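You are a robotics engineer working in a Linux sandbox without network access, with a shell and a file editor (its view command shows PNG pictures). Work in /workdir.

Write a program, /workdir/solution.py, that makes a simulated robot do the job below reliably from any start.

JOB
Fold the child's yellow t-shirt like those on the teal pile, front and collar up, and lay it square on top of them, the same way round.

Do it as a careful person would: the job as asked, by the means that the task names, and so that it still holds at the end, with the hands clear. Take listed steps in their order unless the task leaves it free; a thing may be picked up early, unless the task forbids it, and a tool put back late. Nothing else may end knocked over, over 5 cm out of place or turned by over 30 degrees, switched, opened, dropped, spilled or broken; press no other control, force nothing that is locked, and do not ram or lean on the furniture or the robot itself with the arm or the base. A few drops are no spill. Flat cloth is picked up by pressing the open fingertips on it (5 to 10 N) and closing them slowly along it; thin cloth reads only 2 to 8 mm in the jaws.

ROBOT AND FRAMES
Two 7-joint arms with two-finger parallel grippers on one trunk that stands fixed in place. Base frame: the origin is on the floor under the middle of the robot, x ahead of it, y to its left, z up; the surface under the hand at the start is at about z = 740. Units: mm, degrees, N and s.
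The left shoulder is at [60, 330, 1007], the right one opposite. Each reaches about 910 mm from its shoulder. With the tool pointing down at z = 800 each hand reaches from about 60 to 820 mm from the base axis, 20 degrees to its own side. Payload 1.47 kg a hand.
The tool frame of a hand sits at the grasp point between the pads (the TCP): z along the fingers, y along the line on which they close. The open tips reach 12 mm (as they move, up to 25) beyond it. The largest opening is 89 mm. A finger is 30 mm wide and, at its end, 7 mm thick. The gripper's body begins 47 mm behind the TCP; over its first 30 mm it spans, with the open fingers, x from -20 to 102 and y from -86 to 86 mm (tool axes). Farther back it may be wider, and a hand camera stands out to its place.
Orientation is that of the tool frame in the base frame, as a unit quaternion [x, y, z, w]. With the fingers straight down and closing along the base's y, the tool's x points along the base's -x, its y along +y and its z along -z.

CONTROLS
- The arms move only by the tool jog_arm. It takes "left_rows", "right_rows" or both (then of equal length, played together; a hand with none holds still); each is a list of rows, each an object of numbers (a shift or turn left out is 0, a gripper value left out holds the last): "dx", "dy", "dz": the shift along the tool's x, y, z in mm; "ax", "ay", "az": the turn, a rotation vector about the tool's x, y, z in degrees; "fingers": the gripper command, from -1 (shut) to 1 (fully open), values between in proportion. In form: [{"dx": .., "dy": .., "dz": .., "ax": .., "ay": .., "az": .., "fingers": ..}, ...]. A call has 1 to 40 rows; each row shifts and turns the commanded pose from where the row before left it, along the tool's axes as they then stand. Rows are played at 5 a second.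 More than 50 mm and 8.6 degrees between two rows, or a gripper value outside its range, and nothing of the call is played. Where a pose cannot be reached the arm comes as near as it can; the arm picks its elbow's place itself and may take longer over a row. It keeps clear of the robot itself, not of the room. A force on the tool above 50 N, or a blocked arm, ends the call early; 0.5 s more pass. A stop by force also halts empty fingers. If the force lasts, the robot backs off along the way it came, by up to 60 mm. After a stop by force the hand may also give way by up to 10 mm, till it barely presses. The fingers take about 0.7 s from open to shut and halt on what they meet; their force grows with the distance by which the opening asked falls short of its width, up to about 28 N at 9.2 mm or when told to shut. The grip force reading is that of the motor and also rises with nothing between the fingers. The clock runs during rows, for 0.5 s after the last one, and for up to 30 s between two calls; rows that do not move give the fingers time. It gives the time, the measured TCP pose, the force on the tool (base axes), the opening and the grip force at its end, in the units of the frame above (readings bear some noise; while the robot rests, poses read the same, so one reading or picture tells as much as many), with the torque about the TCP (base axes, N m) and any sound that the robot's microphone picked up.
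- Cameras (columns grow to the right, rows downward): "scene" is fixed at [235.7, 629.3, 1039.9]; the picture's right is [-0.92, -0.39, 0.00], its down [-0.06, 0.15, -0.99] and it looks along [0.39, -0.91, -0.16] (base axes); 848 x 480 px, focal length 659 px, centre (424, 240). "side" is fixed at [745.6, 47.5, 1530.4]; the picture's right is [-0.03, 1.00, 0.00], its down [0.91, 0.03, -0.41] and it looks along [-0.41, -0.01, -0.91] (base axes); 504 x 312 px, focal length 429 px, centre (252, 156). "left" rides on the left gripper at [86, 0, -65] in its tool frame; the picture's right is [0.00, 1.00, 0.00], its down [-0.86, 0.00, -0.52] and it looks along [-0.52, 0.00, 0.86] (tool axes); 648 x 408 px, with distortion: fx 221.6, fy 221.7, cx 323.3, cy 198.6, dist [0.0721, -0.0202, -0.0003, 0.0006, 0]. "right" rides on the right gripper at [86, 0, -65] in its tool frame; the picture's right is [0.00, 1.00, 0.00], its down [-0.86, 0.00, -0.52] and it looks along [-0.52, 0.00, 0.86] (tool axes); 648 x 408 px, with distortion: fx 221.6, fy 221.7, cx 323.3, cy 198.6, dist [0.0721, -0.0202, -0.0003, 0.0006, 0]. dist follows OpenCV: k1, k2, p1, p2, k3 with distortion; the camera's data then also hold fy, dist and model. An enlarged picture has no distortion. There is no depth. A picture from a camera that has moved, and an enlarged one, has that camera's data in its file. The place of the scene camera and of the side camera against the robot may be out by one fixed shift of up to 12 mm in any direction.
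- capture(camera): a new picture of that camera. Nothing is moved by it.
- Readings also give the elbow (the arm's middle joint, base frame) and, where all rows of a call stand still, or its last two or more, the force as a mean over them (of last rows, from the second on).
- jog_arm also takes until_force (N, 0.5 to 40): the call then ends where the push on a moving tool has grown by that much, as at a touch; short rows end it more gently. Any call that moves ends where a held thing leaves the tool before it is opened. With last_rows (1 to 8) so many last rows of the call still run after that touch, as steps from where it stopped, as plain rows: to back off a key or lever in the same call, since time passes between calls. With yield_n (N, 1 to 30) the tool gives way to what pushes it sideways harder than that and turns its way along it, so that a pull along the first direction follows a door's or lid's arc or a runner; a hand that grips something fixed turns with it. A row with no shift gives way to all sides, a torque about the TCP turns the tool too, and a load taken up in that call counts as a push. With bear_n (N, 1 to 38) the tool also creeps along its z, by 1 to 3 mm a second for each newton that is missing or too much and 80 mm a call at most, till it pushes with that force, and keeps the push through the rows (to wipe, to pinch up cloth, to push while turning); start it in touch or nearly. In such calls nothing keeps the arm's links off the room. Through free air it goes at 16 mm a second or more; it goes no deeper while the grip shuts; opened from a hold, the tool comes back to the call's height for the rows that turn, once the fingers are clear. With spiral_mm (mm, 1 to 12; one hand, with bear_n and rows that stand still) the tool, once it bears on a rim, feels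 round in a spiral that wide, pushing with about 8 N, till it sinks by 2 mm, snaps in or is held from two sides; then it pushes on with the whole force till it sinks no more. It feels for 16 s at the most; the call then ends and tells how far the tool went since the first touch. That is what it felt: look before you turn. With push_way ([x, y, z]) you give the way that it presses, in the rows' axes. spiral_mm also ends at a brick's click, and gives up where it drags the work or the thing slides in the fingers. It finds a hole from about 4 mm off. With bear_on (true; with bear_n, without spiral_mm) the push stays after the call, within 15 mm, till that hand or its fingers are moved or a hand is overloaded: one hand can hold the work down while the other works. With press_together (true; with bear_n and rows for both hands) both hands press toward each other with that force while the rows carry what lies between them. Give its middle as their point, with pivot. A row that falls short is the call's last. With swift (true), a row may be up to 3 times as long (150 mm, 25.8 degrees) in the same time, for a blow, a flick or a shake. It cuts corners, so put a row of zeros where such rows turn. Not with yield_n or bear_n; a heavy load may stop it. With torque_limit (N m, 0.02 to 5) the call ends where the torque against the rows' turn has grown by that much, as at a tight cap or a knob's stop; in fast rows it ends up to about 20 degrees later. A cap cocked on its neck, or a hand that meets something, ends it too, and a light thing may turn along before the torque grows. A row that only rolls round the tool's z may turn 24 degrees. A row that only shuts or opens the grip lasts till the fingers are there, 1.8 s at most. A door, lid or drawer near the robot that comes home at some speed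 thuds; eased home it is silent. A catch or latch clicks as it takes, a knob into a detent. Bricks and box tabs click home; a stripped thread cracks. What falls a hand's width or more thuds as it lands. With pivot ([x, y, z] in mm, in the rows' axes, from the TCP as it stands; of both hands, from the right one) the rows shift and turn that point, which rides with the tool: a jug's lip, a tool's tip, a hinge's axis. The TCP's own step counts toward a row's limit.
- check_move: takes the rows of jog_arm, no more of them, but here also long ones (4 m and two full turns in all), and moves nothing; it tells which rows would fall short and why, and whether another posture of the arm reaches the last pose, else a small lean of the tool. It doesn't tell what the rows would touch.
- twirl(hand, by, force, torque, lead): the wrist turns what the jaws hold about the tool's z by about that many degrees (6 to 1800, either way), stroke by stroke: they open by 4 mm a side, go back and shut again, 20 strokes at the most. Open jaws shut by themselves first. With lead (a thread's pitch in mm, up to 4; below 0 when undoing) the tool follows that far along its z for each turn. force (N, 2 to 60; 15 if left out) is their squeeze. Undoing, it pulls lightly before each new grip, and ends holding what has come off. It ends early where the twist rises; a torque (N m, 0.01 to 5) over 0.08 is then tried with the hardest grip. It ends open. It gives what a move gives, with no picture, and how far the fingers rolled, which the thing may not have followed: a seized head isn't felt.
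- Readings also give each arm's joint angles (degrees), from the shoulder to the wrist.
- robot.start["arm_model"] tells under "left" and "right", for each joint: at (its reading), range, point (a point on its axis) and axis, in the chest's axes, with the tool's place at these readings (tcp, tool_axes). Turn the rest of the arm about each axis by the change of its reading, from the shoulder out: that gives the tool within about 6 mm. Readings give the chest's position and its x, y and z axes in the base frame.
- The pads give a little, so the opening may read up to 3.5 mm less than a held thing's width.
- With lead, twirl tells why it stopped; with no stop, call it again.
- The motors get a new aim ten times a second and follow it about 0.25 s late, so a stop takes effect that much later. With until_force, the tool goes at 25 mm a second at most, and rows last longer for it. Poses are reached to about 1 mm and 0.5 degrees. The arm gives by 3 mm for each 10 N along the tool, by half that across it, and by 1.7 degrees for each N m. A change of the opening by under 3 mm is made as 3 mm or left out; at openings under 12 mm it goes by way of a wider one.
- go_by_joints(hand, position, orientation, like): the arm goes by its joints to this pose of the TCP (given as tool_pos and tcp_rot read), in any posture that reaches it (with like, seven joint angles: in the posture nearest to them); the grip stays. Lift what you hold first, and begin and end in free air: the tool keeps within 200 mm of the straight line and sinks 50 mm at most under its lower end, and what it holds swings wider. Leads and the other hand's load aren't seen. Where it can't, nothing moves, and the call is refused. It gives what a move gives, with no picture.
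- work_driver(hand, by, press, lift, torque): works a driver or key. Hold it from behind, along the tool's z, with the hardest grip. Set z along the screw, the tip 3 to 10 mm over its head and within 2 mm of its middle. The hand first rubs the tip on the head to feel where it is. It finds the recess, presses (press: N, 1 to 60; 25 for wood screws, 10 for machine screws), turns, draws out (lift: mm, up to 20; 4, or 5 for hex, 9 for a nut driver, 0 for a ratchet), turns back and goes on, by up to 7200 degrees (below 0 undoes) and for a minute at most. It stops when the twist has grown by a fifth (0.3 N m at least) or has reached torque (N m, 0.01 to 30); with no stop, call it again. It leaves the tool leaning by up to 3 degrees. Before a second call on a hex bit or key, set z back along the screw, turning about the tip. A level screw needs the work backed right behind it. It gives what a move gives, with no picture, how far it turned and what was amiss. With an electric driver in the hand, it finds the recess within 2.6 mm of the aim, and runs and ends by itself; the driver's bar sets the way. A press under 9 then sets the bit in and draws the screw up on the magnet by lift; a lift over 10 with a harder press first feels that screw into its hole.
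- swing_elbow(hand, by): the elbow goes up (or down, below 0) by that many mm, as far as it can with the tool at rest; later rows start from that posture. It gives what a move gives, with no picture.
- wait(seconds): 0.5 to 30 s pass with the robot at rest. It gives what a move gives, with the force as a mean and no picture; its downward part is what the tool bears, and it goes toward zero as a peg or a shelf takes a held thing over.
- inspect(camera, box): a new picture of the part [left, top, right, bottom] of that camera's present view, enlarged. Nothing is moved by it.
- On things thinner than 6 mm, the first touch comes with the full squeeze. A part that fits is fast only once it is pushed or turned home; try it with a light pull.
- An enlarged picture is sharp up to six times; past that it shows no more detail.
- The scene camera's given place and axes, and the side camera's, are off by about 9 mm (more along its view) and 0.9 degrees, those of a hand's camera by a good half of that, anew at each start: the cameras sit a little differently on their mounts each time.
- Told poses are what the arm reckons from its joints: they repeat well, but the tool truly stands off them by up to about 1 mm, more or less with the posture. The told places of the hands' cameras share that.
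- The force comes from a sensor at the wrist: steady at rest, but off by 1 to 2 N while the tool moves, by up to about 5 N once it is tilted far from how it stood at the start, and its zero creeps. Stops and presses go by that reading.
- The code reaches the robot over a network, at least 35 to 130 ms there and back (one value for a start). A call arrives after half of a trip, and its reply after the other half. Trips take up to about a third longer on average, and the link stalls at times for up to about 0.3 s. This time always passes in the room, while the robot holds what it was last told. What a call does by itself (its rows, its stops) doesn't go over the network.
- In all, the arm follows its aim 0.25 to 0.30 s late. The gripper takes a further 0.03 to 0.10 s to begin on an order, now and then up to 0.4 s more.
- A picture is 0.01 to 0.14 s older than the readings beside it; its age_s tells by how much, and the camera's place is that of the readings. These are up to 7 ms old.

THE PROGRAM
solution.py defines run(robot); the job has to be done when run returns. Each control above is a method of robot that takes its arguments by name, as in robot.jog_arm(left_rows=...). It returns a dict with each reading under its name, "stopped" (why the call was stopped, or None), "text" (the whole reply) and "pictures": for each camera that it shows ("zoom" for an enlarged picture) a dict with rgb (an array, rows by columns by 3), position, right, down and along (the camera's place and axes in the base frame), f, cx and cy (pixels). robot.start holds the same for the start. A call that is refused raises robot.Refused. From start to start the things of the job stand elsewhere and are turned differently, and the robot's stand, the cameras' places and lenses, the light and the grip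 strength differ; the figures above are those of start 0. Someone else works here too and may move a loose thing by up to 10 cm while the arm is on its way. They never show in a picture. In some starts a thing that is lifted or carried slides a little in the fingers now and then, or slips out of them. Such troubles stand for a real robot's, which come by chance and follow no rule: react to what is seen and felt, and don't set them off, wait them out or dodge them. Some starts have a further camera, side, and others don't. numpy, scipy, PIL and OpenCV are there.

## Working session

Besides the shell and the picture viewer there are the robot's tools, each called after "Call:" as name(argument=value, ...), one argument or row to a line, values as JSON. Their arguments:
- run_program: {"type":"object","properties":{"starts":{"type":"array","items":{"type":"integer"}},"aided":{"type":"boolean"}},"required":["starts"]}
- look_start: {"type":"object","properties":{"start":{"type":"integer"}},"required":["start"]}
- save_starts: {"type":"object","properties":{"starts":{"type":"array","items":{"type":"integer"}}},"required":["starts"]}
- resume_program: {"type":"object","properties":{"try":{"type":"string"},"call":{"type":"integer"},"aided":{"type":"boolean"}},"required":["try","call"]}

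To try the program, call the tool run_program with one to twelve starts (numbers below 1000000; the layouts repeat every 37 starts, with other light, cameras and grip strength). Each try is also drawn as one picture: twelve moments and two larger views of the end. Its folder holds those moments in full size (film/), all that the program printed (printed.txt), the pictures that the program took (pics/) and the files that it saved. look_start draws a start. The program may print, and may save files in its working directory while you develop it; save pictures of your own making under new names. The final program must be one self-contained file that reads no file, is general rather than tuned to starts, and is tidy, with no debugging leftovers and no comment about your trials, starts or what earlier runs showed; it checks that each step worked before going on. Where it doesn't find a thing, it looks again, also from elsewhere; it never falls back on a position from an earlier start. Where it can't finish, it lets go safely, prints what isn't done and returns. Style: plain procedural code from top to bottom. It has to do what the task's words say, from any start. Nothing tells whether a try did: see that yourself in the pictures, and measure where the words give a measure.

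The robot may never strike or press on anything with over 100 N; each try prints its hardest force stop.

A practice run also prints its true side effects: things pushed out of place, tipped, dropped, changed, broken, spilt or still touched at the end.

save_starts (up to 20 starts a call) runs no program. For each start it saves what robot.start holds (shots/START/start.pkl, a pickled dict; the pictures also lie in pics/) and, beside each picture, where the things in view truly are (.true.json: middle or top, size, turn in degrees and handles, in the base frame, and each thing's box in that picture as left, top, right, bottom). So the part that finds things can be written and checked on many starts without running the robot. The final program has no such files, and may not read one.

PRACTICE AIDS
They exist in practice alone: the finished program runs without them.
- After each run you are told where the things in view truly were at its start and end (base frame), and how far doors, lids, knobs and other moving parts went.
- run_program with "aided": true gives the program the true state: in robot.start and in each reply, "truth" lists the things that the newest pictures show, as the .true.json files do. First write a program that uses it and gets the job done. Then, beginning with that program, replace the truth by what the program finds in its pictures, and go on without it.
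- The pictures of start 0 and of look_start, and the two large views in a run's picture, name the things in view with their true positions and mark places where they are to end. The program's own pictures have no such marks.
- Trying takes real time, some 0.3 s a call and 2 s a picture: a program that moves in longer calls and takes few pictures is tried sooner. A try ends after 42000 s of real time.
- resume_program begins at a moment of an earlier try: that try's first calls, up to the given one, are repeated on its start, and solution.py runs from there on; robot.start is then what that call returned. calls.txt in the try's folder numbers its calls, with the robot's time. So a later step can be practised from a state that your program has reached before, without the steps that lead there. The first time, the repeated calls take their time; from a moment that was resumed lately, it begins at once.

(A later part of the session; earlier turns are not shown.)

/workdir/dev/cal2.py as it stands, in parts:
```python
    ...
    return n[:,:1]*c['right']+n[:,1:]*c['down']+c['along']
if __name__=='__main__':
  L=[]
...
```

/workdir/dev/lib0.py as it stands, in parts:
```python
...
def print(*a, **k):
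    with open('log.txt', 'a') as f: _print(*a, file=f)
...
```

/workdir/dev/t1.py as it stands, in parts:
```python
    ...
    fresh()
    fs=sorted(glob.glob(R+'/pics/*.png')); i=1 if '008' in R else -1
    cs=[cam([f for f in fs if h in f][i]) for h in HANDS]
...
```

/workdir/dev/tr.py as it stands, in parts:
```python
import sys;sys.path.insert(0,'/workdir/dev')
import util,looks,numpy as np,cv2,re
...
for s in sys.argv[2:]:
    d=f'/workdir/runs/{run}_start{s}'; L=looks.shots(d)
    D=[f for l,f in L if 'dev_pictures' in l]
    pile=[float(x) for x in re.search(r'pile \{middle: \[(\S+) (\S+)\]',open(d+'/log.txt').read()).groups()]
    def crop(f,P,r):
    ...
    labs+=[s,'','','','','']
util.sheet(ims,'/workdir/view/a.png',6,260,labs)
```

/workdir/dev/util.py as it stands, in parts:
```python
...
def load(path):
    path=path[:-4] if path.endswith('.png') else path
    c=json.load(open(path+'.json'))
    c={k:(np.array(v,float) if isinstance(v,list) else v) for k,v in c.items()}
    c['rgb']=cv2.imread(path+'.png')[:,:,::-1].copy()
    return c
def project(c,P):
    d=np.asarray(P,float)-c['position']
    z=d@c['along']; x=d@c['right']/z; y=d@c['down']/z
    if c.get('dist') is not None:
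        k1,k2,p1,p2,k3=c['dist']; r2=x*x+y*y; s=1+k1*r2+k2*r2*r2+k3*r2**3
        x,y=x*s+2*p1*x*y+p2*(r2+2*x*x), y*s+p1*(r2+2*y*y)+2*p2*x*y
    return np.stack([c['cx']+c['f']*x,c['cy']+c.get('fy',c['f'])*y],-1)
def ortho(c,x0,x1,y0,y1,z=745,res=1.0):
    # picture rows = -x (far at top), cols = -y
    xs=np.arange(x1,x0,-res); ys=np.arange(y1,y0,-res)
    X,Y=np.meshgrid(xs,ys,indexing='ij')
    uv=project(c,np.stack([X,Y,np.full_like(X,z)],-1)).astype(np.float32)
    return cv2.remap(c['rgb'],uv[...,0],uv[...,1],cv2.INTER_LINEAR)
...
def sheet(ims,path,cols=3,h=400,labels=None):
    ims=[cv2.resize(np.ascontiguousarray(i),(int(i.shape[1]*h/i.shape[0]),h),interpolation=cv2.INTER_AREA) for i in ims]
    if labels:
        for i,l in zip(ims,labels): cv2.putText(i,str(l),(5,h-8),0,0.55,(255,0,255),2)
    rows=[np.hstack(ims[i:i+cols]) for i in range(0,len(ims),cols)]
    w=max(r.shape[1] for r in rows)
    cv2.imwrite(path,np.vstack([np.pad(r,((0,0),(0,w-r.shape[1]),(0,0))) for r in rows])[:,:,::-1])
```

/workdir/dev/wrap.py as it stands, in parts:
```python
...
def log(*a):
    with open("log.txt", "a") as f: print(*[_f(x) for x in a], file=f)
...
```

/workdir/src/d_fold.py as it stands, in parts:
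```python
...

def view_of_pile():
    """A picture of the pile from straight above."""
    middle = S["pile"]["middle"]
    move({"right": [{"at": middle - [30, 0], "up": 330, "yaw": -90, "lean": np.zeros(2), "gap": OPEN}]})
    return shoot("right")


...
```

Call:
run_program(
  starts=[0,1,2,9,20,25,4,6,8,16,10,33],
  aided=true,
)

```text
start 0: the program ran to its end; ended at 257 s after 147 calls; force stops 0; side effects: none; picture: runs/011_start0/film.png
truly, at the start (base frame, mm): yellow t-shirt middle [474.0, 54.0, 772.0], its own corners (two of the hem, then the upper outer ends) [[395.0, 50.0, 741.0], [467.0, 59.0, 741.0], [523.0, -44.0, 741.0], [419.0, 131.0, 741.0]], the middle of its top edge [558.0, 32.0, 745.0], 20% lying open; folded teal t-shirt middle [416.0, -385.0, 779.0], turned -89.0 degrees; folded teal t-shirt middle [426.0, -380.0, 758.0], turned -91.0 degrees; linen board middle [421.0, -380.0, 744.0], turned -90.0 degrees
truly, at the end (base frame, mm): yellow t-shirt middle [424.0, -370.0, 795.0], its own corners (two of the hem, then the upper outer ends) [[442.0, -256.0, 742.0], [432.0, -472.0, 781.0], [477.0, -421.0, 793.0], [497.0, -341.0, 791.0]], the middle of its top edge [539.0, -366.0, 754.0], 40% lying open; folded teal t-shirt middle [416.0, -377.0, 779.0], turned -89.0 degrees

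start 1: the program ran to its end; ended at 104 s after 57 calls; force stops 0; side effects: none; picture: runs/011_start1/film.png
truly, at the start (base frame, mm): yellow t-shirt middle [474.0, 4.0, 772.0], its own corners (two of the hem, then the upper outer ends) [[395.0, 0.0, 741.0], [467.0, 9.0, 741.0], [523.0, -94.0, 741.0], [419.0, 81.0, 741.0]], the middle of its top edge [558.0, -18.0, 745.0], 20% lying open; folded teal t-shirt middle [410.0, -438.0, 779.0], turned -88.0 degrees; folded teal t-shirt middle [420.0, -434.0, 758.0], turned -91.0 degrees; linen board middle [415.0, -434.0, 744.0], turned -90.0 degrees
truly, at the end (base frame, mm): yellow t-shirt middle [327.0, -25.0, 749.0], its own corners (two of the hem, then the upper outer ends) [[531.0, -28.0, 744.0], [393.0, -210.0, 753.0], [295.0, -194.0, 761.0], [351.0, 203.0, 757.0]], the middle of its top edge [249.0, 3.0, 762.0], 61% lying open

start 2: the program ran to its end; ended at 99 s after 49 calls; force stops 0; side effects: none; picture: runs/011_start2/film.png
truly, at the start (base frame, mm): yellow t-shirt middle [524.0, -96.0, 772.0], its own corners (two of the hem, then the upper outer ends) [[445.0, -100.0, 741.0], [517.0, -91.0, 741.0], [573.0, -194.0, 741.0], [469.0, -19.0, 741.0]], the middle of its top edge [608.0, -118.0, 745.0], 20% lying open; folded teal t-shirt middle [463.0, -541.0, 779.0], turned -88.0 degrees
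truly, at the end (base frame, mm): yellow t-shirt middle [386.0, -23.0, 751.0], its own corners (two of the hem, then the upper outer ends) [[584.0, -1.0, 744.0], [470.0, -200.0, 750.0], [373.0, -215.0, 753.0], [372.0, 211.0, 750.0]], the middle of its top edge [306.0, -7.0, 757.0], 62% lying open

start 9: the program ran to its end; ended at 292 s after 156 calls; force stops 0; side effects: none; picture: runs/011_start9/film.png
truly, at the start (base frame, mm): yellow t-shirt middle [574.0, -96.0, 772.0], its own corners (two of the hem, then the upper outer ends) [[495.0, -100.0, 741.0], [567.0, -91.0, 741.0], [623.0, -194.0, 741.0], [519.0, -19.0, 741.0]], the middle of its top edge [658.0, -118.0, 745.0], 20% lying open; folded teal t-shirt middle [516.0, -534.0, 779.0], turned -89.0 degrees; folded teal t-shirt middle [526.0, -530.0, 758.0], turned -91.0 degrees; linen board middle [521.0, -530.0, 744.0], turned -90.0 degrees
truly, at the end (base frame, mm): yellow t-shirt middle [514.0, -525.0, 798.0], its own corners (two of the hem, then the upper outer ends) [[540.0, -430.0, 775.0], [544.0, -624.0, 777.0], [594.0, -561.0, 790.0], [587.0, -423.0, 777.0]], the middle of its top edge [634.0, -555.0, 779.0], 37% lying open

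start 20: the program ran to its end; ended at 161 s after 80 calls; force stops 0; side effects: none; picture: runs/011_start20/film.png
truly, at the start (base frame, mm): yellow t-shirt middle [524.0, 4.0, 772.0], its own corners (two of the hem, then the upper outer ends) [[445.0, 0.0, 741.0], [517.0, 9.0, 741.0], [573.0, -94.0, 741.0], [469.0, 81.0, 741.0]], the middle of its top edge [608.0, -18.0, 745.0], 20% lying open; folded teal t-shirt middle [466.0, -435.0, 779.0], turned -89.0 degrees; folded teal t-shirt middle [476.0, -431.0, 758.0], turned -91.0 degrees; linen board middle [471.0, -430.0, 744.0], turned -90.0 degrees
truly, at the end (base frame, mm): yellow t-shirt middle [448.0, 16.0, 748.0], its own corners (two of the hem, then the upper outer ends) [[659.0, 131.0, 751.0], [660.0, -81.0, 755.0], [403.0, 30.0, 746.0], [379.0, 211.0, 750.0]], the middle of its top edge [274.0, -11.0, 743.0], 67% lying open

start 25: the program ran to its end; ended at 275 s after 143 calls; force stops 0; side effects: none; picture: runs/011_start25/film.png
truly, at the start (base frame, mm): yellow t-shirt middle [524.0, -46.0, 772.0], its own corners (two of the hem, then the upper outer ends) [[445.0, -50.0, 741.0], [517.0, -41.0, 741.0], [573.0, -144.0, 741.0], [469.0, 31.0, 741.0]], the middle of its top edge [608.0, -68.0, 745.0], 20% lying open; folded teal t-shirt middle [466.0, -485.0, 779.0], turned -89.0 degrees; folded teal t-shirt middle [476.0, -480.0, 758.0], turned -91.0 degrees; linen board middle [471.0, -480.0, 744.0], turned -90.0 degrees
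truly, at the end (base frame, mm): yellow t-shirt middle [475.0, -464.0, 795.0], its own corners (two of the hem, then the upper outer ends) [[511.0, -362.0, 766.0], [498.0, -575.0, 777.0], [533.0, -537.0, 790.0], [554.0, -376.0, 779.0]], the middle of its top edge [598.0, -455.0, 751.0], 40% lying open

start 4: the program ran to its end; ended at 144 s after 69 calls; force stops 0; side effects: none; picture: runs/011_start4/film.png
truly, at the start (base frame, mm): yellow t-shirt middle [518.0, -164.0, 772.0], its own corners (two of the hem, then the upper outer ends) [[597.0, -159.0, 741.0], [525.0, -168.0, 741.0], [469.0, -66.0, 741.0], [573.0, -241.0, 741.0]], the middle of its top edge [434.0, -142.0, 745.0], 20% lying open; folded teal t-shirt middle [466.0, -585.0, 779.0], turned -89.0 degrees; folded teal t-shirt middle [476.0, -580.0, 758.0], turned -91.0 degrees
truly, at the end (base frame, mm): yellow t-shirt middle [360.0, -49.0, 746.0], its own corners (two of the hem, then the upper outer ends) [[575.0, -39.0, 744.0], [459.0, -205.0, 759.0], [257.0, -254.0, 741.0], [358.0, 187.0, 755.0]], the middle of its top edge [233.0, -12.0, 718.0], 69% lying open

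start 6: the program ran to its end; ended at 290 s after 143 calls; force stops 0; side effects: none; picture: runs/011_start6/film.png
truly, at the start (base frame, mm): yellow t-shirt middle [468.0, -114.0, 772.0], its own corners (two of the hem, then the upper outer ends) [[547.0, -109.0, 741.0], [475.0, -118.0, 741.0], [419.0, -16.0, 741.0], [523.0, -191.0, 741.0]], the middle of its top edge [384.0, -92.0, 745.0], 20% lying open; folded teal t-shirt middle [416.0, -535.0, 779.0], turned -89.0 degrees; folded teal t-shirt middle [426.0, -530.0, 758.0], turned -91.0 degrees; linen board middle [421.0, -530.0, 744.0], turned -90.0 degrees
truly, at the end (base frame, mm): yellow t-shirt middle [407.0, -528.0, 801.0], its own corners (two of the hem, then the upper outer ends) [[468.0, -446.0, 794.0], [437.0, -618.0, 770.0], [474.0, -559.0, 790.0], [452.0, -534.0, 796.0]], the middle of its top edge [533.0, -510.0, 790.0], 36% lying open

start 8: the program ran to its end; ended at 301 s after 145 calls; force stops 0; side effects: none; picture: runs/011_start8/film.png
truly, at the start (base frame, mm): yellow t-shirt middle [518.0, -14.0, 772.0], its own corners (two of the hem, then the upper outer ends) [[597.0, -9.0, 741.0], [525.0, -18.0, 741.0], [469.0, 84.0, 741.0], [573.0, -91.0, 741.0]], the middle of its top edge [434.0, 8.0, 745.0], 20% lying open; folded teal t-shirt middle [466.0, -435.0, 779.0], turned -89.0 degrees; folded teal t-shirt middle [476.0, -430.0, 758.0], turned -91.0 degrees; linen board middle [471.0, -430.0, 744.0], turned -90.0 degrees
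truly, at the end (base frame, mm): yellow t-shirt middle [461.0, -433.0, 799.0], its own corners (two of the hem, then the upper outer ends) [[484.0, -335.0, 772.0], [470.0, -525.0, 763.0], [541.0, -461.0, 791.0], [515.0, -406.0, 796.0]], the middle of its top edge [587.0, -427.0, 778.0], 37% lying open

start 16: the program ran to its end; ended at 139 s after 69 calls; force stops 0; side effects: none; picture: runs/011_start16/film.png
truly, at the start (base frame, mm): yellow t-shirt middle [568.0, -114.0, 772.0], its own corners (two of the hem, then the upper outer ends) [[647.0, -109.0, 741.0], [575.0, -118.0, 741.0], [519.0, -16.0, 741.0], [623.0, -191.0, 741.0]], the middle of its top edge [484.0, -92.0, 745.0], 20% lying open; folded teal t-shirt middle [516.0, -534.0, 779.0], turned -89.0 degrees; folded teal t-shirt middle [526.0, -530.0, 758.0], turned -91.0 degrees; linen board middle [521.0, -530.0, 744.0], turned -90.0 degrees
truly, at the end (base frame, mm): yellow t-shirt middle [378.0, -2.0, 742.0], its own corners (two of the hem, then the upper outer ends) [[572.0, -9.0, 744.0], [441.0, -176.0, 754.0], [288.0, -180.0, 672.0], [409.0, 231.0, 755.0]], the middle of its top edge [282.0, 50.0, 702.0], 59% lying open

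start 10: the program ran to its end; ended at 326 s after 147 calls; force stops 0; side effects: none; picture: runs/011_start10/film.png
truly, at the start (base frame, mm): yellow t-shirt middle [518.0, -64.0, 772.0], its own corners (two of the hem, then the upper outer ends) [[597.0, -59.0, 741.0], [525.0, -68.0, 741.0], [469.0, 34.0, 741.0], [573.0, -141.0, 741.0]], the middle of its top edge [434.0, -42.0, 745.0], 20% lying open; folded teal t-shirt middle [466.0, -485.0, 779.0], turned -89.0 degrees; folded teal t-shirt middle [476.0, -480.0, 758.0], turned -91.0 degrees; linen board middle [471.0, -480.0, 744.0], turned -90.0 degrees
truly, at the end (base frame, mm): yellow t-shirt middle [472.0, -481.0, 797.0], its own corners (two of the hem, then the upper outer ends) [[495.0, -378.0, 776.0], [488.0, -572.0, 785.0], [557.0, -507.0, 790.0], [549.0, -424.0, 790.0]], the middle of its top edge [589.0, -490.0, 772.0], 38% lying open

start 33: the program ran to its end; ended at 284 s after 143 calls; force stops 0; side effects: none; picture: runs/011_start33/film.png
truly, at the start (base frame, mm): yellow t-shirt middle [518.0, -64.0, 772.0], its own corners (two of the hem, then the upper outer ends) [[597.0, -59.0, 741.0], [525.0, -68.0, 741.0], [469.0, 34.0, 741.0], [573.0, -141.0, 741.0]], the middle of its top edge [434.0, -42.0, 745.0], 20% lying open; folded teal t-shirt middle [466.0, -485.0, 779.0], turned -89.0 degrees; folded teal t-shirt middle [476.0, -480.0, 758.0], turned -91.0 degrees; linen board middle [471.0, -480.0, 744.0], turned -90.0 degrees
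truly, at the end (base frame, mm): yellow t-shirt middle [463.0, -473.0, 801.0], its own corners (two of the hem, then the upper outer ends) [[487.0, -380.0, 766.0], [510.0, -570.0, 794.0], [496.0, -485.0, 793.0], [540.0, -375.0, 769.0]], the middle of its top edge [588.0, -506.0, 783.0], 36% lying open
```

```bash
cd /workdir && cat > dev/looks.py <<'E'
# usage: looks.py run [starts...]  -> one row per try: top views of every look that differs, and the last pile view
import sys,re,glob,os;sys.path.insert(0,'/workdir/dev')
import util,numpy as np,cv2
def shots(d):
    L=open(d+'/log.txt').read().split('\n')
    pics=sorted(glob.glob(d+'/pics/*.png')); caps=[l for l in L if re.match(r'#\d+ (capture|inspect)',l)]
    pics=[p for p in pics if not os.path.basename(p).startswith('000')]
    return list(zip(caps,pics[-len(caps):]))
def top(f,res=2.0,x=(200,860),y=(-290,290),z=746):
    return util.ortho(util.load(f),x[0],x[1],y[0],y[1],z,res)
if __name__=='__main__':
    run=sys.argv[1]; N=int(os.environ.get('N',7)); skip=int(os.environ.get('SKIP',1)); H=int(os.environ.get('H',220))
    ds=[f'/workdir/runs/{run}_start{s}' for s in sys.argv[2:]] or sorted(glob.glob(f'/workdir/runs/{run}_start*'),key=lambda d:int(d.split('start')[1]))
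    ims=[];labs=[]
    for d in ds:
        last=None; row=[]; L=shots(d); txt=open(d+'/log.txt').read()
        x0=float(re.search(r"withdraw[^\n]* R \[([\d.]+)",txt[txt.index('gauge right'):]).group(1))-175-30
        for l,f in L:
            if "capture right ['shoot', 'look']" in l:
                im=top(f,x=(x0,x0+560),y=(-280,280)); g=im.astype(np.float32)+1; y=(g[...,1]-g[...,2])/g[...,1]
                m=cv2.blur((y>np.percentile(y[:,90:],25)+0.17).astype(np.float32),(5,5))[:,:250]
                if last is None or np.abs(m-last).mean()>0.012: row.append((im,d.split('start')[1]+':'+l.split()[0]))
                last=m
        row=row[skip:]
        P=[f for l,f in L if 'view_of_pile' in l]
        if len(P)>2:
            c=util.load(P[-1]); p=c['position']+c['along']*100; p=[p[0]+30,p[1]-35]
            row.append((util.ortho(c,p[0]-160,p[0]+160,p[1]-160,p[1]+160,795,1.1),'end'))
        row=row[-N:] if len(row)>N else row
        row+=[(np.zeros((10,10,3),np.uint8),'')]*(N-len(row))
        ims+=[r[0] for r in row]; labs+=[r[1] for r in row]
    util.sheet(ims,'/workdir/view/a.png',N,H,labs)
E
rm -f view/a.png; python dev/looks.py 011 0 9 25 6 8 10 33; grep -h "SETBACK\|hanging print\|!!" runs/011_start*/log.txt | cut -c1-150 | sort | uniq -c | sort -rn | head -40
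```

```text
      2 SETBACK the way is blocked
      2 SETBACK the edge is out of reach
      1 hanging print [0.246, 0.176]
      1 hanging print [0.238, 0.178]
      1 hanging print [0.238, 0.142]
      1 hanging print [0.213, 0.137]
      1 hanging print [0.207, 0.133]
      1 hanging print [0.200, 0.128]
      1 hanging print [0.070, 0.048]
      1 hanging print [0.050, 0.058]
      1 hanging print [0.048, 0.026]
      1 hanging print [0.044, 0.022]
      1 hanging print [0.039, 0.024]
      1 hanging print [0.030, 0.038]
      1 SETBACK the fingers closed on nothing
      1    !! right hand out of reach, approached as far as the arm can: row 7 (row 7: the arm would meet the other arm; short by 15.0 mm and 0.0 degrees)
      1    !! right hand out of reach, approached as far as the arm can: row 7 (row 7: joint 1, 6 at its end (1 is at the shoulder); short by 2.0 mm and 4.0 d
      1    !! right hand out of reach, approached as far as the arm can: row 6 (row 6: joint 1, 6 at its end (1 is at the shoulder); short by 18.0 mm and 0.0 
      1    !! right hand out of reach, approached as far as the arm can: row 6 (row 6: joint 1 at its end (1 is at the shoulder); short by 6.0 mm and 0.0 degr
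      1    !! right hand out of reach, approached as far as the arm can: row 4 (row 4: the arm would meet the other arm; short by 14.0 mm and 1.0 degrees)
      1    !! right hand out of reach, approached as far as the arm can: row 2 (row 2: joint 1, 6 at its end (1 is at the shoulder); short by 3.0 mm and 3.0 d
      1    !! right hand out of reach, approached as far as the arm can: row 11 (row 11: joint 6 at its end (1 is at the shoulder); short by 25.0 mm and 4.0 d
      1    !! right hand out of reach, approached as far as the arm can: row 11 (row 11: joint 1, 6 at its end (1 is at the shoulder); short by 37.0 mm and 6.
      1    !! right hand out of reach, approached as far as the arm can: row 1 (row 1: the arm would meet the other arm; short by 27.0 mm and 0.0 degrees)
      1    !! right hand out of reach, approached as far as the arm can: row 1 (row 1: joint 1 at its end (1 is at the shoulder); short by 25.0 mm and 0.0 deg
      1    !! left hand out of reach, approached as far as the arm can: row 6 (row 6: the arm would meet the other arm; short by 14.0 mm and 0.0 degrees)
      1    !! left hand out of reach, approached as far as the arm can: row 6 (row 6: the arm would meet the other arm; short by 12.0 mm and 0.0 degrees)
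      1    !! left hand out of reach, approached as far as the arm can: row 6 (row 6: joint 1, 6 at its end (1 is at the shoulder); short by 17.0 mm and 0.0 d
      1    !! left hand out of reach, approached as far as the arm can: row 3 (row 3: joint 1, 6 at its end (1 is at the shoulder); short by 2.0 mm and 8.0 de
      1    !! left hand out of reach, approached as far as the arm can: row 2 (row 2: joint 1, 6 at its end (1 is at the shoulder); short by 5.0 mm and 3.0 de
      1    !! left hand out of reach, approached as far as the arm can: row 11 (row 11: joint 6 at its end (1 is at the shoulder); short by 28.0 mm and 4.0 de
      1    !! left hand out of reach, approached as far as the arm can: row 11 (row 11: joint 1, 6 at its end (1 is at the shoulder); short by 38.0 mm and 6.0
```

View /workdir/view/a.png

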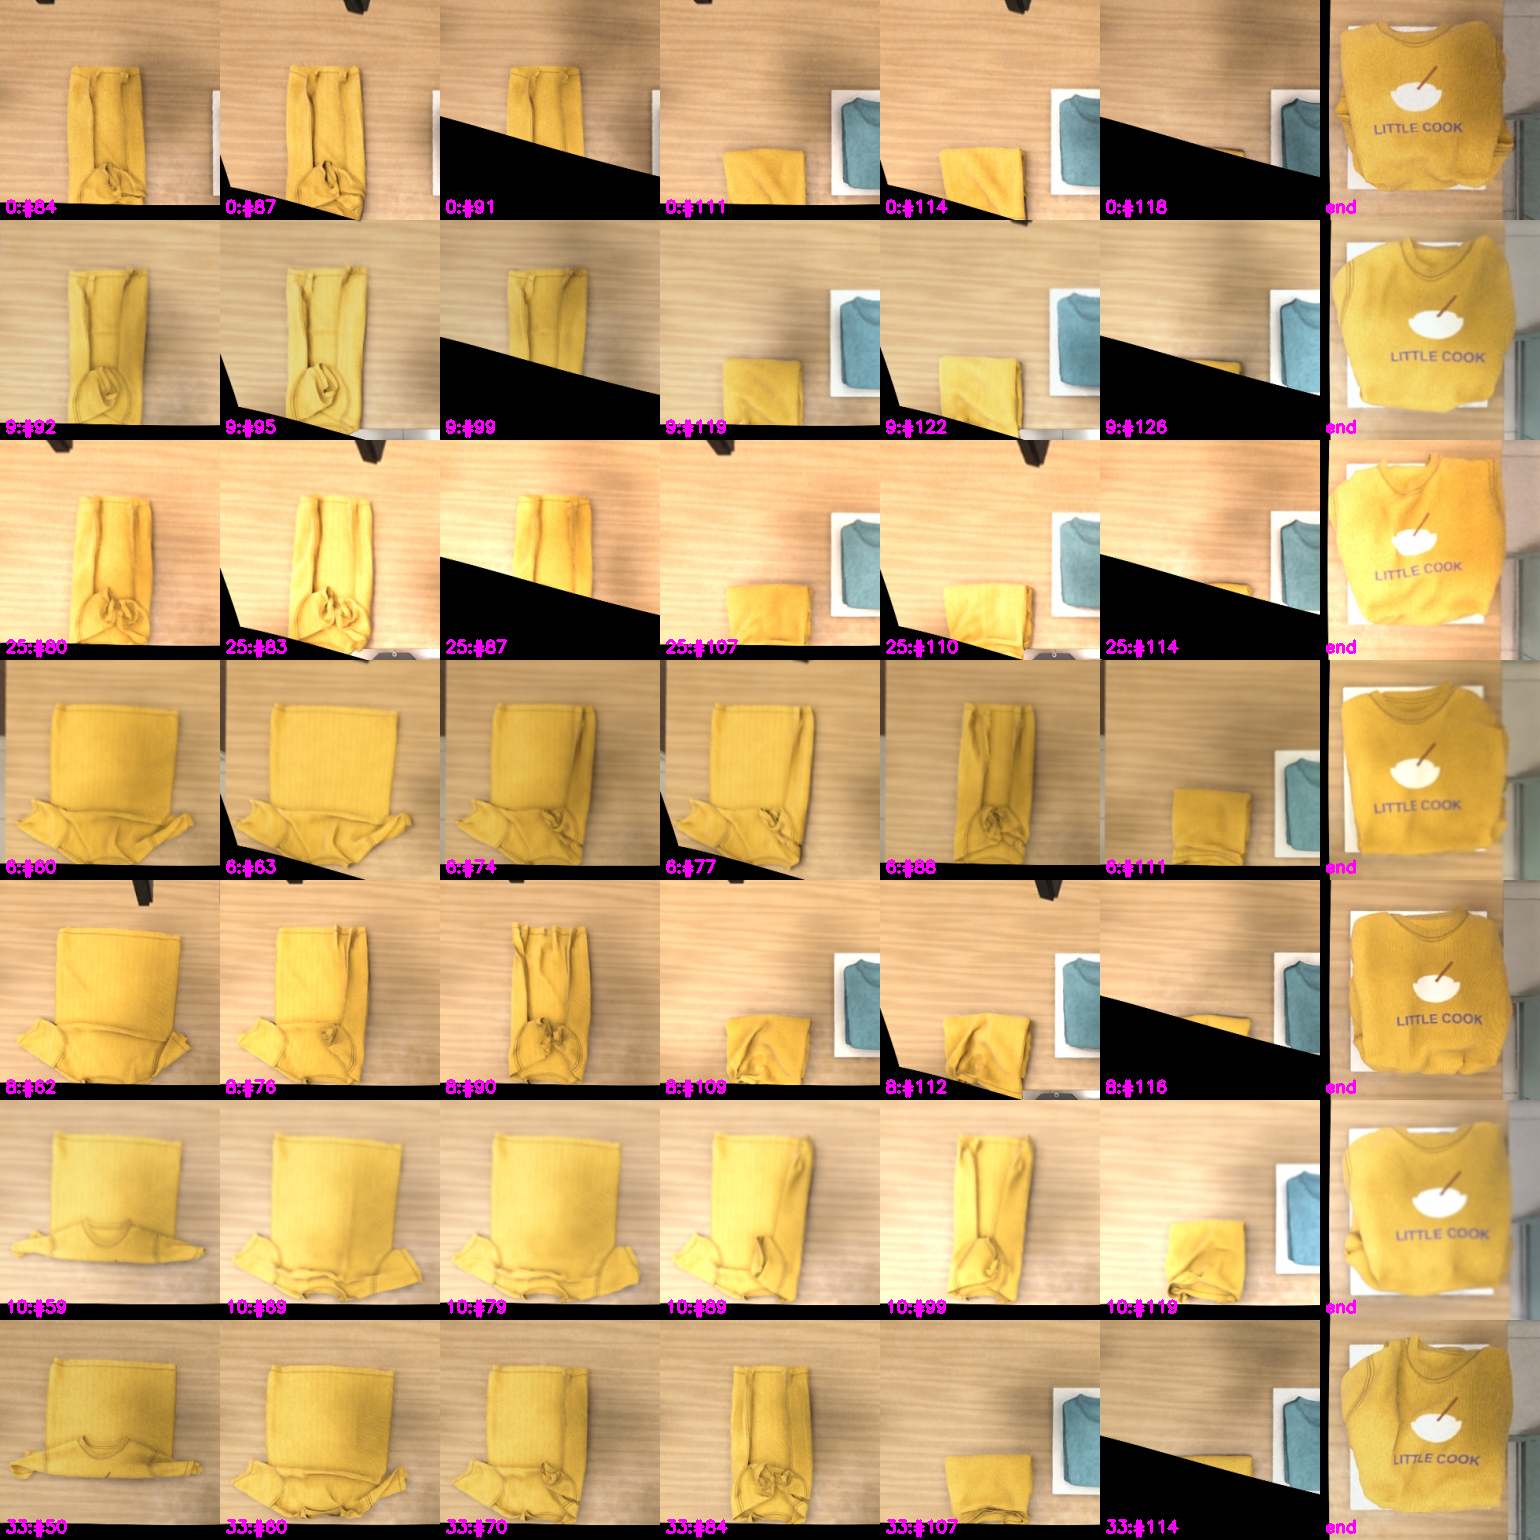

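```bash
cd /workdir && cat > dev/after.py <<'E'
# usage: after.py run step [starts] -> top view at the first look after that step
import sys,re,glob,os;sys.path.insert(0,'/workdir/dev')
import util,numpy as np,cv2,looks
run,step=sys.argv[1:3]; E=os.environ.get
ds=[f'/workdir/runs/{run}_start{s}' for s in sys.argv[3:]] or sorted(glob.glob(f'/workdir/runs/{run}_start*'),key=lambda d:int(d.split('start')[1]))
ims=[];labs=[]
for d in ds:
    txt=open(d+'/log.txt').read(); L=looks.shots(d)
    near=float(re.search(r"withdraw[^\n]* R \[([\d.]+)",txt[txt.index('gauge right'):]).group(1))-float(E('OUT',175))
    ns=[int(m) for m in re.findall(r"#(\d+) [^\n]*'"+step+"'",txt)]
    if not ns: continue
    n=ns[-1] if E('LAST') else ns[0]
    F=[f for l,f in L if "'look']" in l and int(l.split()[0][1:])>n]
    if len(F)<2: continue
    X=eval(E('X','(-30,300)')); Y=eval(E('Y','(-280,280)'))
    ims.append(util.ortho(util.load(F[int(E('K',1))]),near+X[0],near+X[1],Y[0],Y[1],748,1.0)); labs.append(d.split('start')[1])
util.sheet(ims,'/workdir/view/a.png',int(E('N',3)),int(E('H',300)),labs)
E
rm -f view/a.png; python dev/after.py 011 unfold_collar; for s in 1 2 20 4 16; do echo == $s; grep -B2 "SETBACK\|^view None" runs/011_start$s/log.txt | cut -c1-260 | head -8; done
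```

```text
== 1
#23 capture right ['shoot', 'look'] gap 88.9
   TRUE [474.0, 4.0, 772.0] [[395.0, 0.000, 741.0], [467.0, 9.0, 741.0], [523.0, -94.0, 741.0], [419.0, 81.0, 741.0]] [558.0, -18.0, 745.0] 0.200 851.0
view None
--
   TRUE [327.0, -25.0, 749.0] [[531.0, -28.0, 744.0], [393.0, -210.0, 753.0], [295.0, -194.0, 761.0], [351.0, 203.0, 757.0]] [249.0, 3.0, 762.0] 0.610 780.0
#56 t=102.6 jog_arm ['withdraw', 'look'] L [423.9, 170.8, 1153.9] w88.9 F[0.1, -0.1, 0.0] R [424.4, -171.0, 1155.2] w88.9 F[-0.1, -0.2, 0.2] 
view None
== 2
#23 capture right ['shoot', 'look'] gap 88.8
   TRUE [524.0, -96.0, 772.0] [[445.0, -100.0, 741.0], [517.0, -91.0, 741.0], [573.0, -194.0, 741.0], [469.0, -19.0, 741.0]] [608.0, -118.0, 745.0] 0.200 851.0
view None
--
#48 capture right ['shoot', 'look'] gap 88.5
   TRUE [386.0, -23.0, 751.0] [[584.0, -1.000, 744.0], [470.0, -200.0, 750.0], [373.0, -215.0, 753.0], [372.0, 211.0, 750.0]] [306.0, -7.0, 757.0] 0.620 799.0
view None
== 20
#23 capture right ['shoot', 'look'] gap 88.8
   TRUE [524.0, 4.0, 772.0] [[445.0, 0.000, 741.0], [517.0, 9.0, 741.0], [573.0, -94.0, 741.0], [469.0, 81.0, 741.0]] [608.0, -18.0, 745.0] 0.200 851.0
view None
--
#50 t=105.0 jog_arm ['pinch', 'fold_side'] L [433.4, 169.8, 1155.6] w88.8 F[-0.4, 0.2, 0.1] R [418.2, -163.7, 1133.8] w88.8 F[0.0, 0.1, -0.2] 
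   !! right hand out of reach, approached as far as the arm can: row 7 (row 7: joint 1, 6 at its end (1 is at the shoulder); short by 2.0 mm and 4.0 degrees)
SETBACK the edge is out of reach
--
== 4
#23 capture right ['shoot', 'look'] gap 88.7
   TRUE [518.0, -164.0, 772.0] [[597.0, -159.0, 741.0], [525.0, -168.0, 741.0], [469.0, -66.0, 741.0], [573.0, -241.0, 741.0]] [434.0, -142.0, 745.0] 0.200 851.0
view None
--
   TRUE [360.0, -49.0, 746.0] [[575.0, -39.0, 744.0], [459.0, -205.0, 759.0], [257.0, -254.0, 741.0], [358.0, 187.0, 755.0]] [233.0, -12.0, 718.0] 0.690 782.0
#68 t=141.9 jog_arm ['withdraw', 'look'] L [430.7, 146.0, 1155.0] w88.7 F[-0.2, 0.0, 0.6] R [431.3, -193.9, 1153.9] w88.7 F[0.3, -0.1, 0.0] 
view None
== 16
#23 capture right ['shoot', 'look'] gap 88.4
   TRUE [568.0, -114.0, 772.0] [[647.0, -109.0, 741.0], [575.0, -118.0, 741.0], [519.0, -16.0, 741.0], [623.0, -191.0, 741.0]] [484.0, -92.0, 745.0] 0.200 851.0
view None
--
   TRUE [378.0, -2.0, 742.0] [[572.0, -9.0, 744.0], [441.0, -176.0, 754.0], [288.0, -180.0, 672.0], [409.0, 231.0, 755.0]] [282.0, 50.0, 702.0] 0.590 781.0
#68 t=137.8 jog_arm ['withdraw', 'look'] L [472.1, 170.0, 1154.7] w88.7 F[-0.4, 0.2, -0.2] R [472.7, -170.1, 1155.0] w88.7 F[0.0, -0.4, -0.2] 
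view None
```

View /workdir/view/a.png

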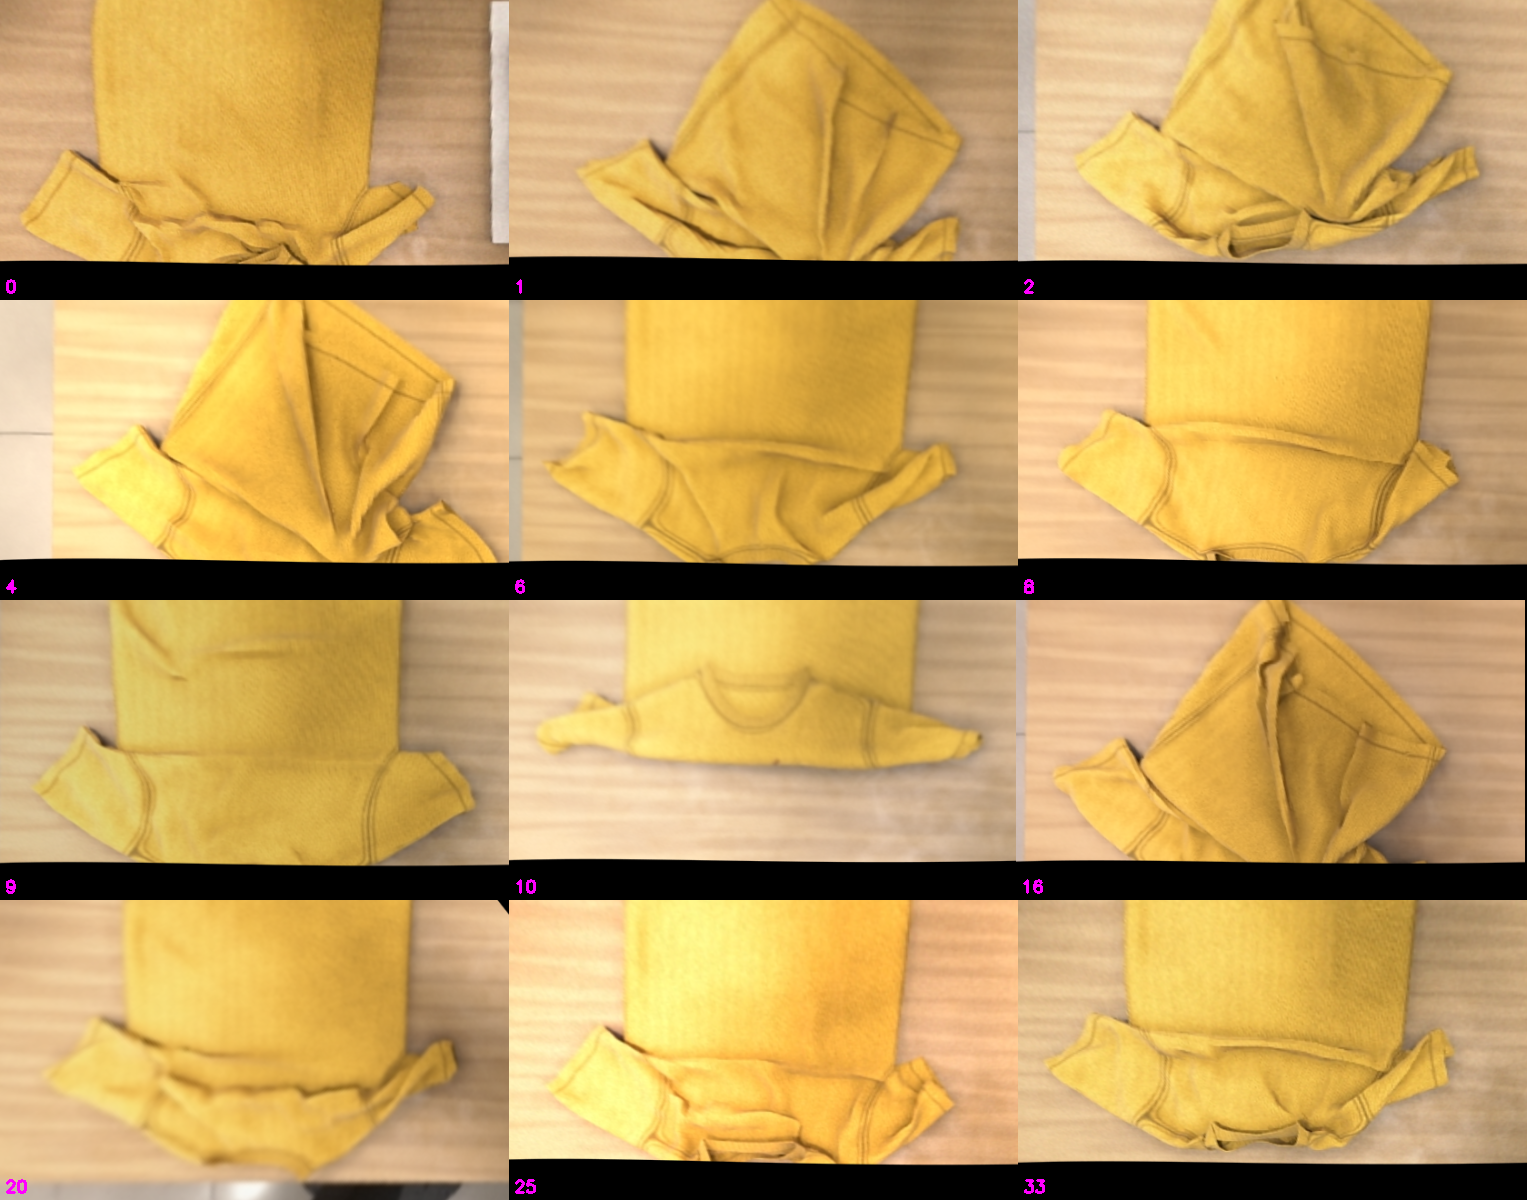

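```bash
cd /workdir && cat > dev/tr.py <<'E'
import sys;sys.path.insert(0,'/workdir/dev')
import util,looks,numpy as np,cv2,re
run=sys.argv[1]; ims=[];labs=[]
for s in sys.argv[2:]:
    d=f'/workdir/runs/{run}_start{s}'; L=looks.shots(d)
    D=[f for l,f in L if 'dev_pictures' in l]
    def crop(f,P,r):
        c=util.load(f); u=util.project(c,np.array(P,float)); k=int(r*c['f']/np.linalg.norm(P-c['position'])); im=np.pad(c['rgb'],((600,600),(600,600),(0,0)))
        u=np.clip(u,-300,900).astype(int)+600
        return cv2.resize(im[u[1]-k:u[1]+k,u[0]-k:u[0]+k],(260,260),interpolation=cv2.INTER_CUBIC)
    def tcp(i): return np.mean([(lambda c:c['position']+c['along']*100-c['down']*40)(util.load(D[3*i+k])) for k in (1,2)],0)
    p=[float(x) for x in re.findall(r'pile \{middle: \[(\S+) (\S+)\]',open(d+'/log.txt').read())[-1]]
    ims+=[crop(D[0],tcp(0)-[0,0,110],170),crop(D[3],tcp(1)-[0,0,110],170),crop(D[1],tcp(0)-[0,0,60],170),crop(D[2],tcp(0)-[0,0,60],170),crop(D[6],np.array([*p,790]),170)]
    ims.append(util.ortho(util.load([f for l,f in L if 'view_of_pile' in l][-2]),p[0]-170,p[0]+170,p[1]-170,p[1]+170,795,1.3))
    labs+=[s,'','','','','']
util.sheet(ims,'/workdir/view/a.png',6,250,labs)
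E
rm -f view/a.png; python dev/tr.py 011 6 9 25 10; for s in 0 9 25 6 8 10 33; do echo == $s $(grep "^strip\|^packet" runs/011_start$s/log.txt | sed 's/{middle//; s/axis.*length/L/') $(grep "'pinch', 'lay_on_pile'\|'pinch', 'fold_in_half'\|'pinch', 'unfold" runs/011_start$s/log.txt | grep -o " w[0-9]\.[0-9]\| w1[0-9]\.[0-9]") $(grep TRUE runs/011_start$s/log.txt | awk '{print $NF}' | uniq | tail -5); done
```

```text
== 0 strip : [417.5 5.8], L: 393.0, width: 185.0} packet : [318.4 4.9], L: 195.8, width: 167.0} w4.7 w3.9 w3.9 w2.9 w4.4 w4.4 777.0 784.0 1053.0 1069.0 824.0
== 9 strip : [499.0 -0.093], L: 418.0, width: 183.0} packet : [377.5 3.6], L: 199.0, width: 183.0} w3.3 w5.3 w6.9 w7.3 w3.3 w2.3 771.0 787.0 1055.0 1077.0 826.0
== 25 strip : [440.5 -9.4], L: 404.0, width: 193.0} packet : [324.6 -5.5], L: 203.0, width: 173.0} w3.6 w3.6 w6.5 w4.3 w4.9 w2.3 775.0 782.0 1051.0 1074.0 824.0
== 6 strip : [466.3 -10.5], L: 413.4, width: 183.0} packet : [356.1 -1.0], L: 199.0, width: 184.0} w4.8 w4.8 w6.7 w6.1 w7.2 w6.4 783.0 784.0 1058.0 1077.0 826.0
== 8 strip : [468.8 3.1], L: 407.0, width: 191.0} packet : [338.9 8.5], L: 204.0, width: 192.0} w3.6 w2.9 w6.5 w3.6 w4.3 w2.3 784.0 786.0 1054.0 1073.0 825.0
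== 10 strip : [481.5 1.2], L: 412.8, width: 179.0} packet : [375.8 7.7], L: 204.4, width: 183.0} w0.0 w5.3 w4.5 w4.8 w6.4 w2.5 w5.6 w4.5 774.0 800.0 1055.0 1077.0 823.0
== 33 strip : [456.1 -6.3], L: 405.2, width: 199.0} packet : [340.7 -7.5], L: 207.0, width: 180.0} w4.8 w4.0 w6.4 w5.6 w2.3 w6.4 789.0 783.0 1055.0 1076.0 832.0
```

View /workdir/view/a.png

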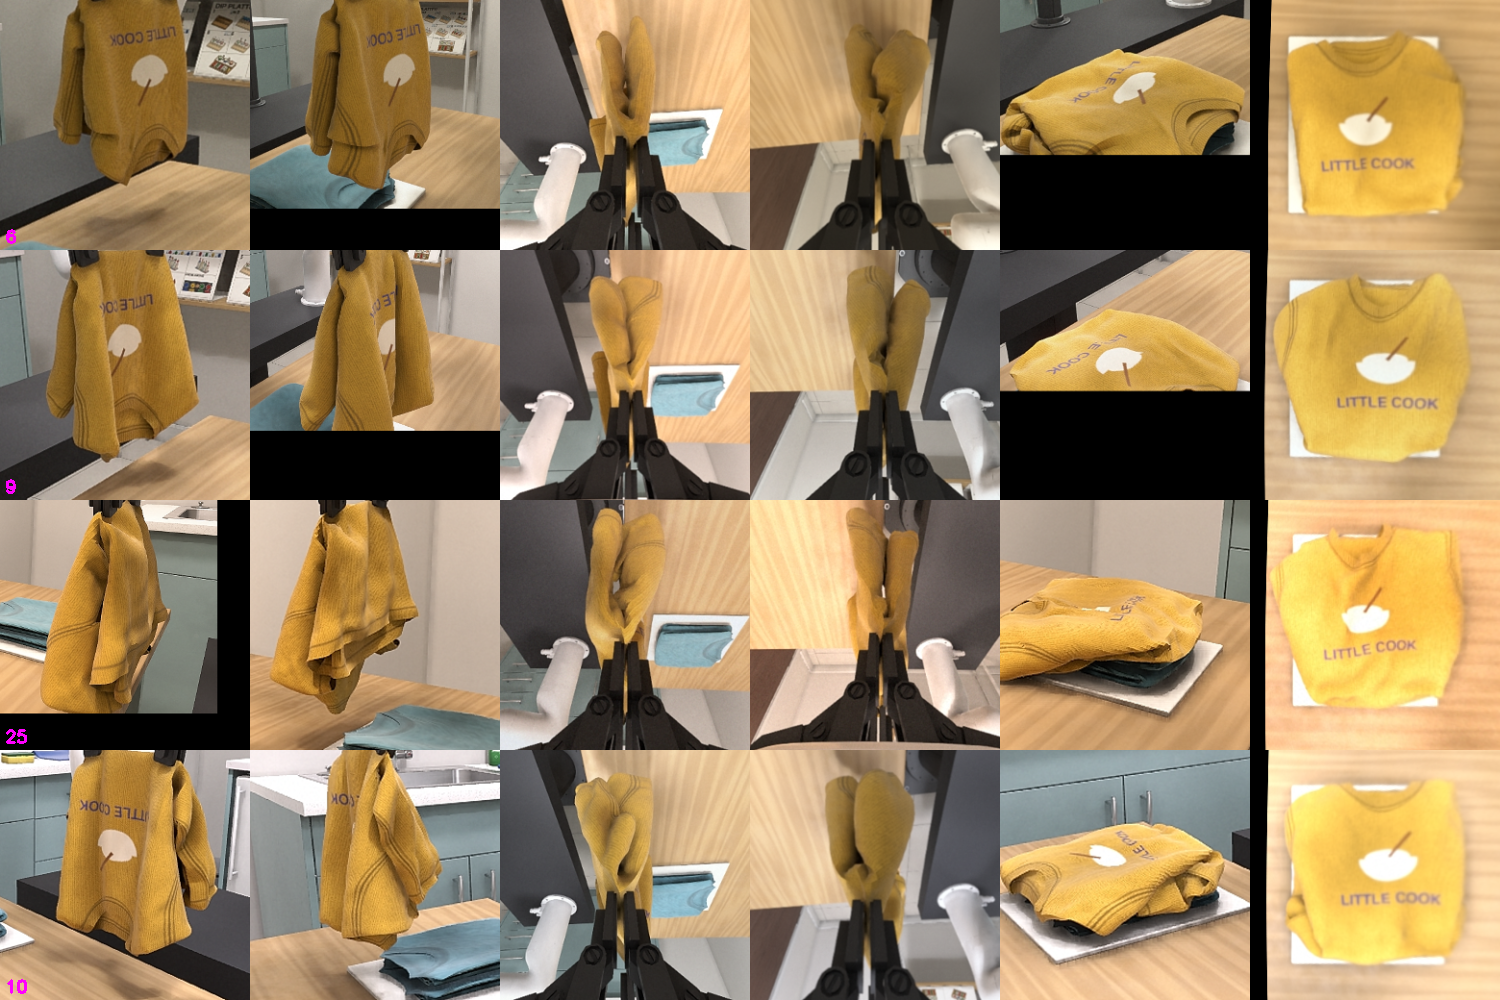

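```bash
cd /workdir && nproc; grep -h "^wall" runs/011_start*/log.txt | tr '\n' ' '; echo; grep -B1 '!!' runs/011_start*/log.txt | grep jog | sed 's/runs.011_start//; s/.log.txt//; s/ F\[[^]]*\]//g; s/jog_arm//' | cut -c1-150; grep jog runs/011_start6/log.txt | python -c "
import sys,re,collections
T=collections.Counter();t0=0
for l in sys.stdin:
    t=float(re.search(r't=(\S+)',l).group(1)); T[re.search(r'\[(.*?)\]',l).group(1).replace(\"'\",'')]+=t-t0; t0=t
print({k:round(v) for k,v in T.items()})"; rm -f view/a.png; X="(0,470)" Y="(-150,150)" N=7 H=350 K=1 python dev/after.py 011 fold_side 0 9 25 6 8 10 33; cp view/a.png view/b.png; LAST=1 X="(0,470)" Y="(-150,150)" N=7 H=350 K=1 python dev/after.py 011 fold_side 0 9 25 6 8 10 33
```

```text
2
wall 2077.3 wall 1004.5 wall 2622.9 wall 1682.4 wall 1150.2 wall 1694.7 wall 2235.1 wall 2431.4 wall 1745.6 wall 2380.6 wall 2383.5 wall 2199.4 
10-#75 t=170.2  ['turn_over', 'fold_side'] L [337.3, -146.4, 841.2] w2.5 R [642.9, -130.0, 797.6] w4.5 
10-#76 t=172.8  ['let_go', 'run'] L [337.5, -146.5, 847.5] w34.4 R [642.9, -130.3, 817.1] w33.6 
20-#46 t=96.4  ['withdraw', 'look'] L [416.6, 159.2, 1135.6] w88.8 R [418.2, -163.3, 1136.3] w88.8 
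20-#50 t=105.0  ['pinch', 'fold_side'] L [433.4, 169.8, 1155.6] w88.8 R [418.2, -163.7, 1133.8] w88.8 
20-#51 t=107.6  ['let_go', 'run'] L [433.3, 170.1, 1175.3] w33.7 R [417.5, -164.4, 1134.8] w34.0 
20-#52 t=109.2  ['withdraw', 'look'] L [433.3, 169.9, 1172.0] w42.9 R [418.7, -164.6, 1136.0] w42.9 
20-#72 t=146.3  ['turn_over', 'fold_side'] L [662.5, 92.3, 793.7] w2.3 R [373.0, 179.6, 813.6] w4.0 
20-#73 t=149.2  ['let_go', 'run'] L [661.3, 92.5, 834.1] w34.3 R [372.9, 179.6, 838.6] w34.0 
20-#74 t=150.8  ['withdraw', 'look'] L [661.1, 91.9, 872.8] w34.3 R [372.8, 179.1, 847.5] w34.0 
8-#57 t=128.8  ['let_go', 'turn_over'] L [265.4, 71.2, 829.7] w34.4 R [272.2, -61.9, 819.9] w34.0 
8-#58 t=129.6  ['withdraw', 'look'] L [265.6, 71.2, 850.5] w34.4 R [273.1, -61.4, 820.7] w34.0 
9-#46 t=89.2  ['withdraw', 'look'] L [451.9, 159.6, 1127.3] w88.8 R [451.6, -159.6, 1128.4] w88.4 
9-#50 t=98.0  ['pinch', 'fold_side'] L [451.6, 160.9, 1125.8] w88.8 R [475.1, -169.5, 1155.6] w88.4 
9-#51 t=100.2  ['let_go', 'run'] L [450.5, 160.4, 1128.3] w34.0 R [474.6, -170.0, 1175.7] w33.7 
9-#52 t=101.8  ['withdraw', 'look'] L [452.0, 162.6, 1128.8] w42.9 R [474.6, -170.3, 1172.7] w43.6 
{'withdraw, look': 39, 'gauge, prepare': 14, 'withdraw, gauge': 6, 'pinch, hang_by': 33, 'hang_by, spread': 9, 'faces_robot, spread': 2, 'change_hands, spread': 6, 'let_go, change_hands': 2, 'hang_by, change_hands': 6, 'spread, run': 6, 'let_go, spread': 2, 'pinch, unfold_collar': 13, 'turn_over, unfold_collar': 3, 'let_go, turn_over': 10, 'look, run': 2, 'pinch, fold_side': 17, 'turn_over, fold_side': 8, 'look, fold_sides': 2, 'look, fold_in_half': 2, 'pinch, fold_in_half': 16, 'turn_over, fold_in_half': 6, 'withdraw, lay_on_pile': 11, 'view_of_pile, measure_pile': 8, 'push_board, lay_on_pile': 26, 'look, lay_on_pile':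 2, 'pinch, lay_on_pile': 15, 'lay_on_pile, run': 12, 'let_go, lay_on_pile': 3, 'view_of_pile, lay_on_pile': 5, 'withdraw, run': 4}
```

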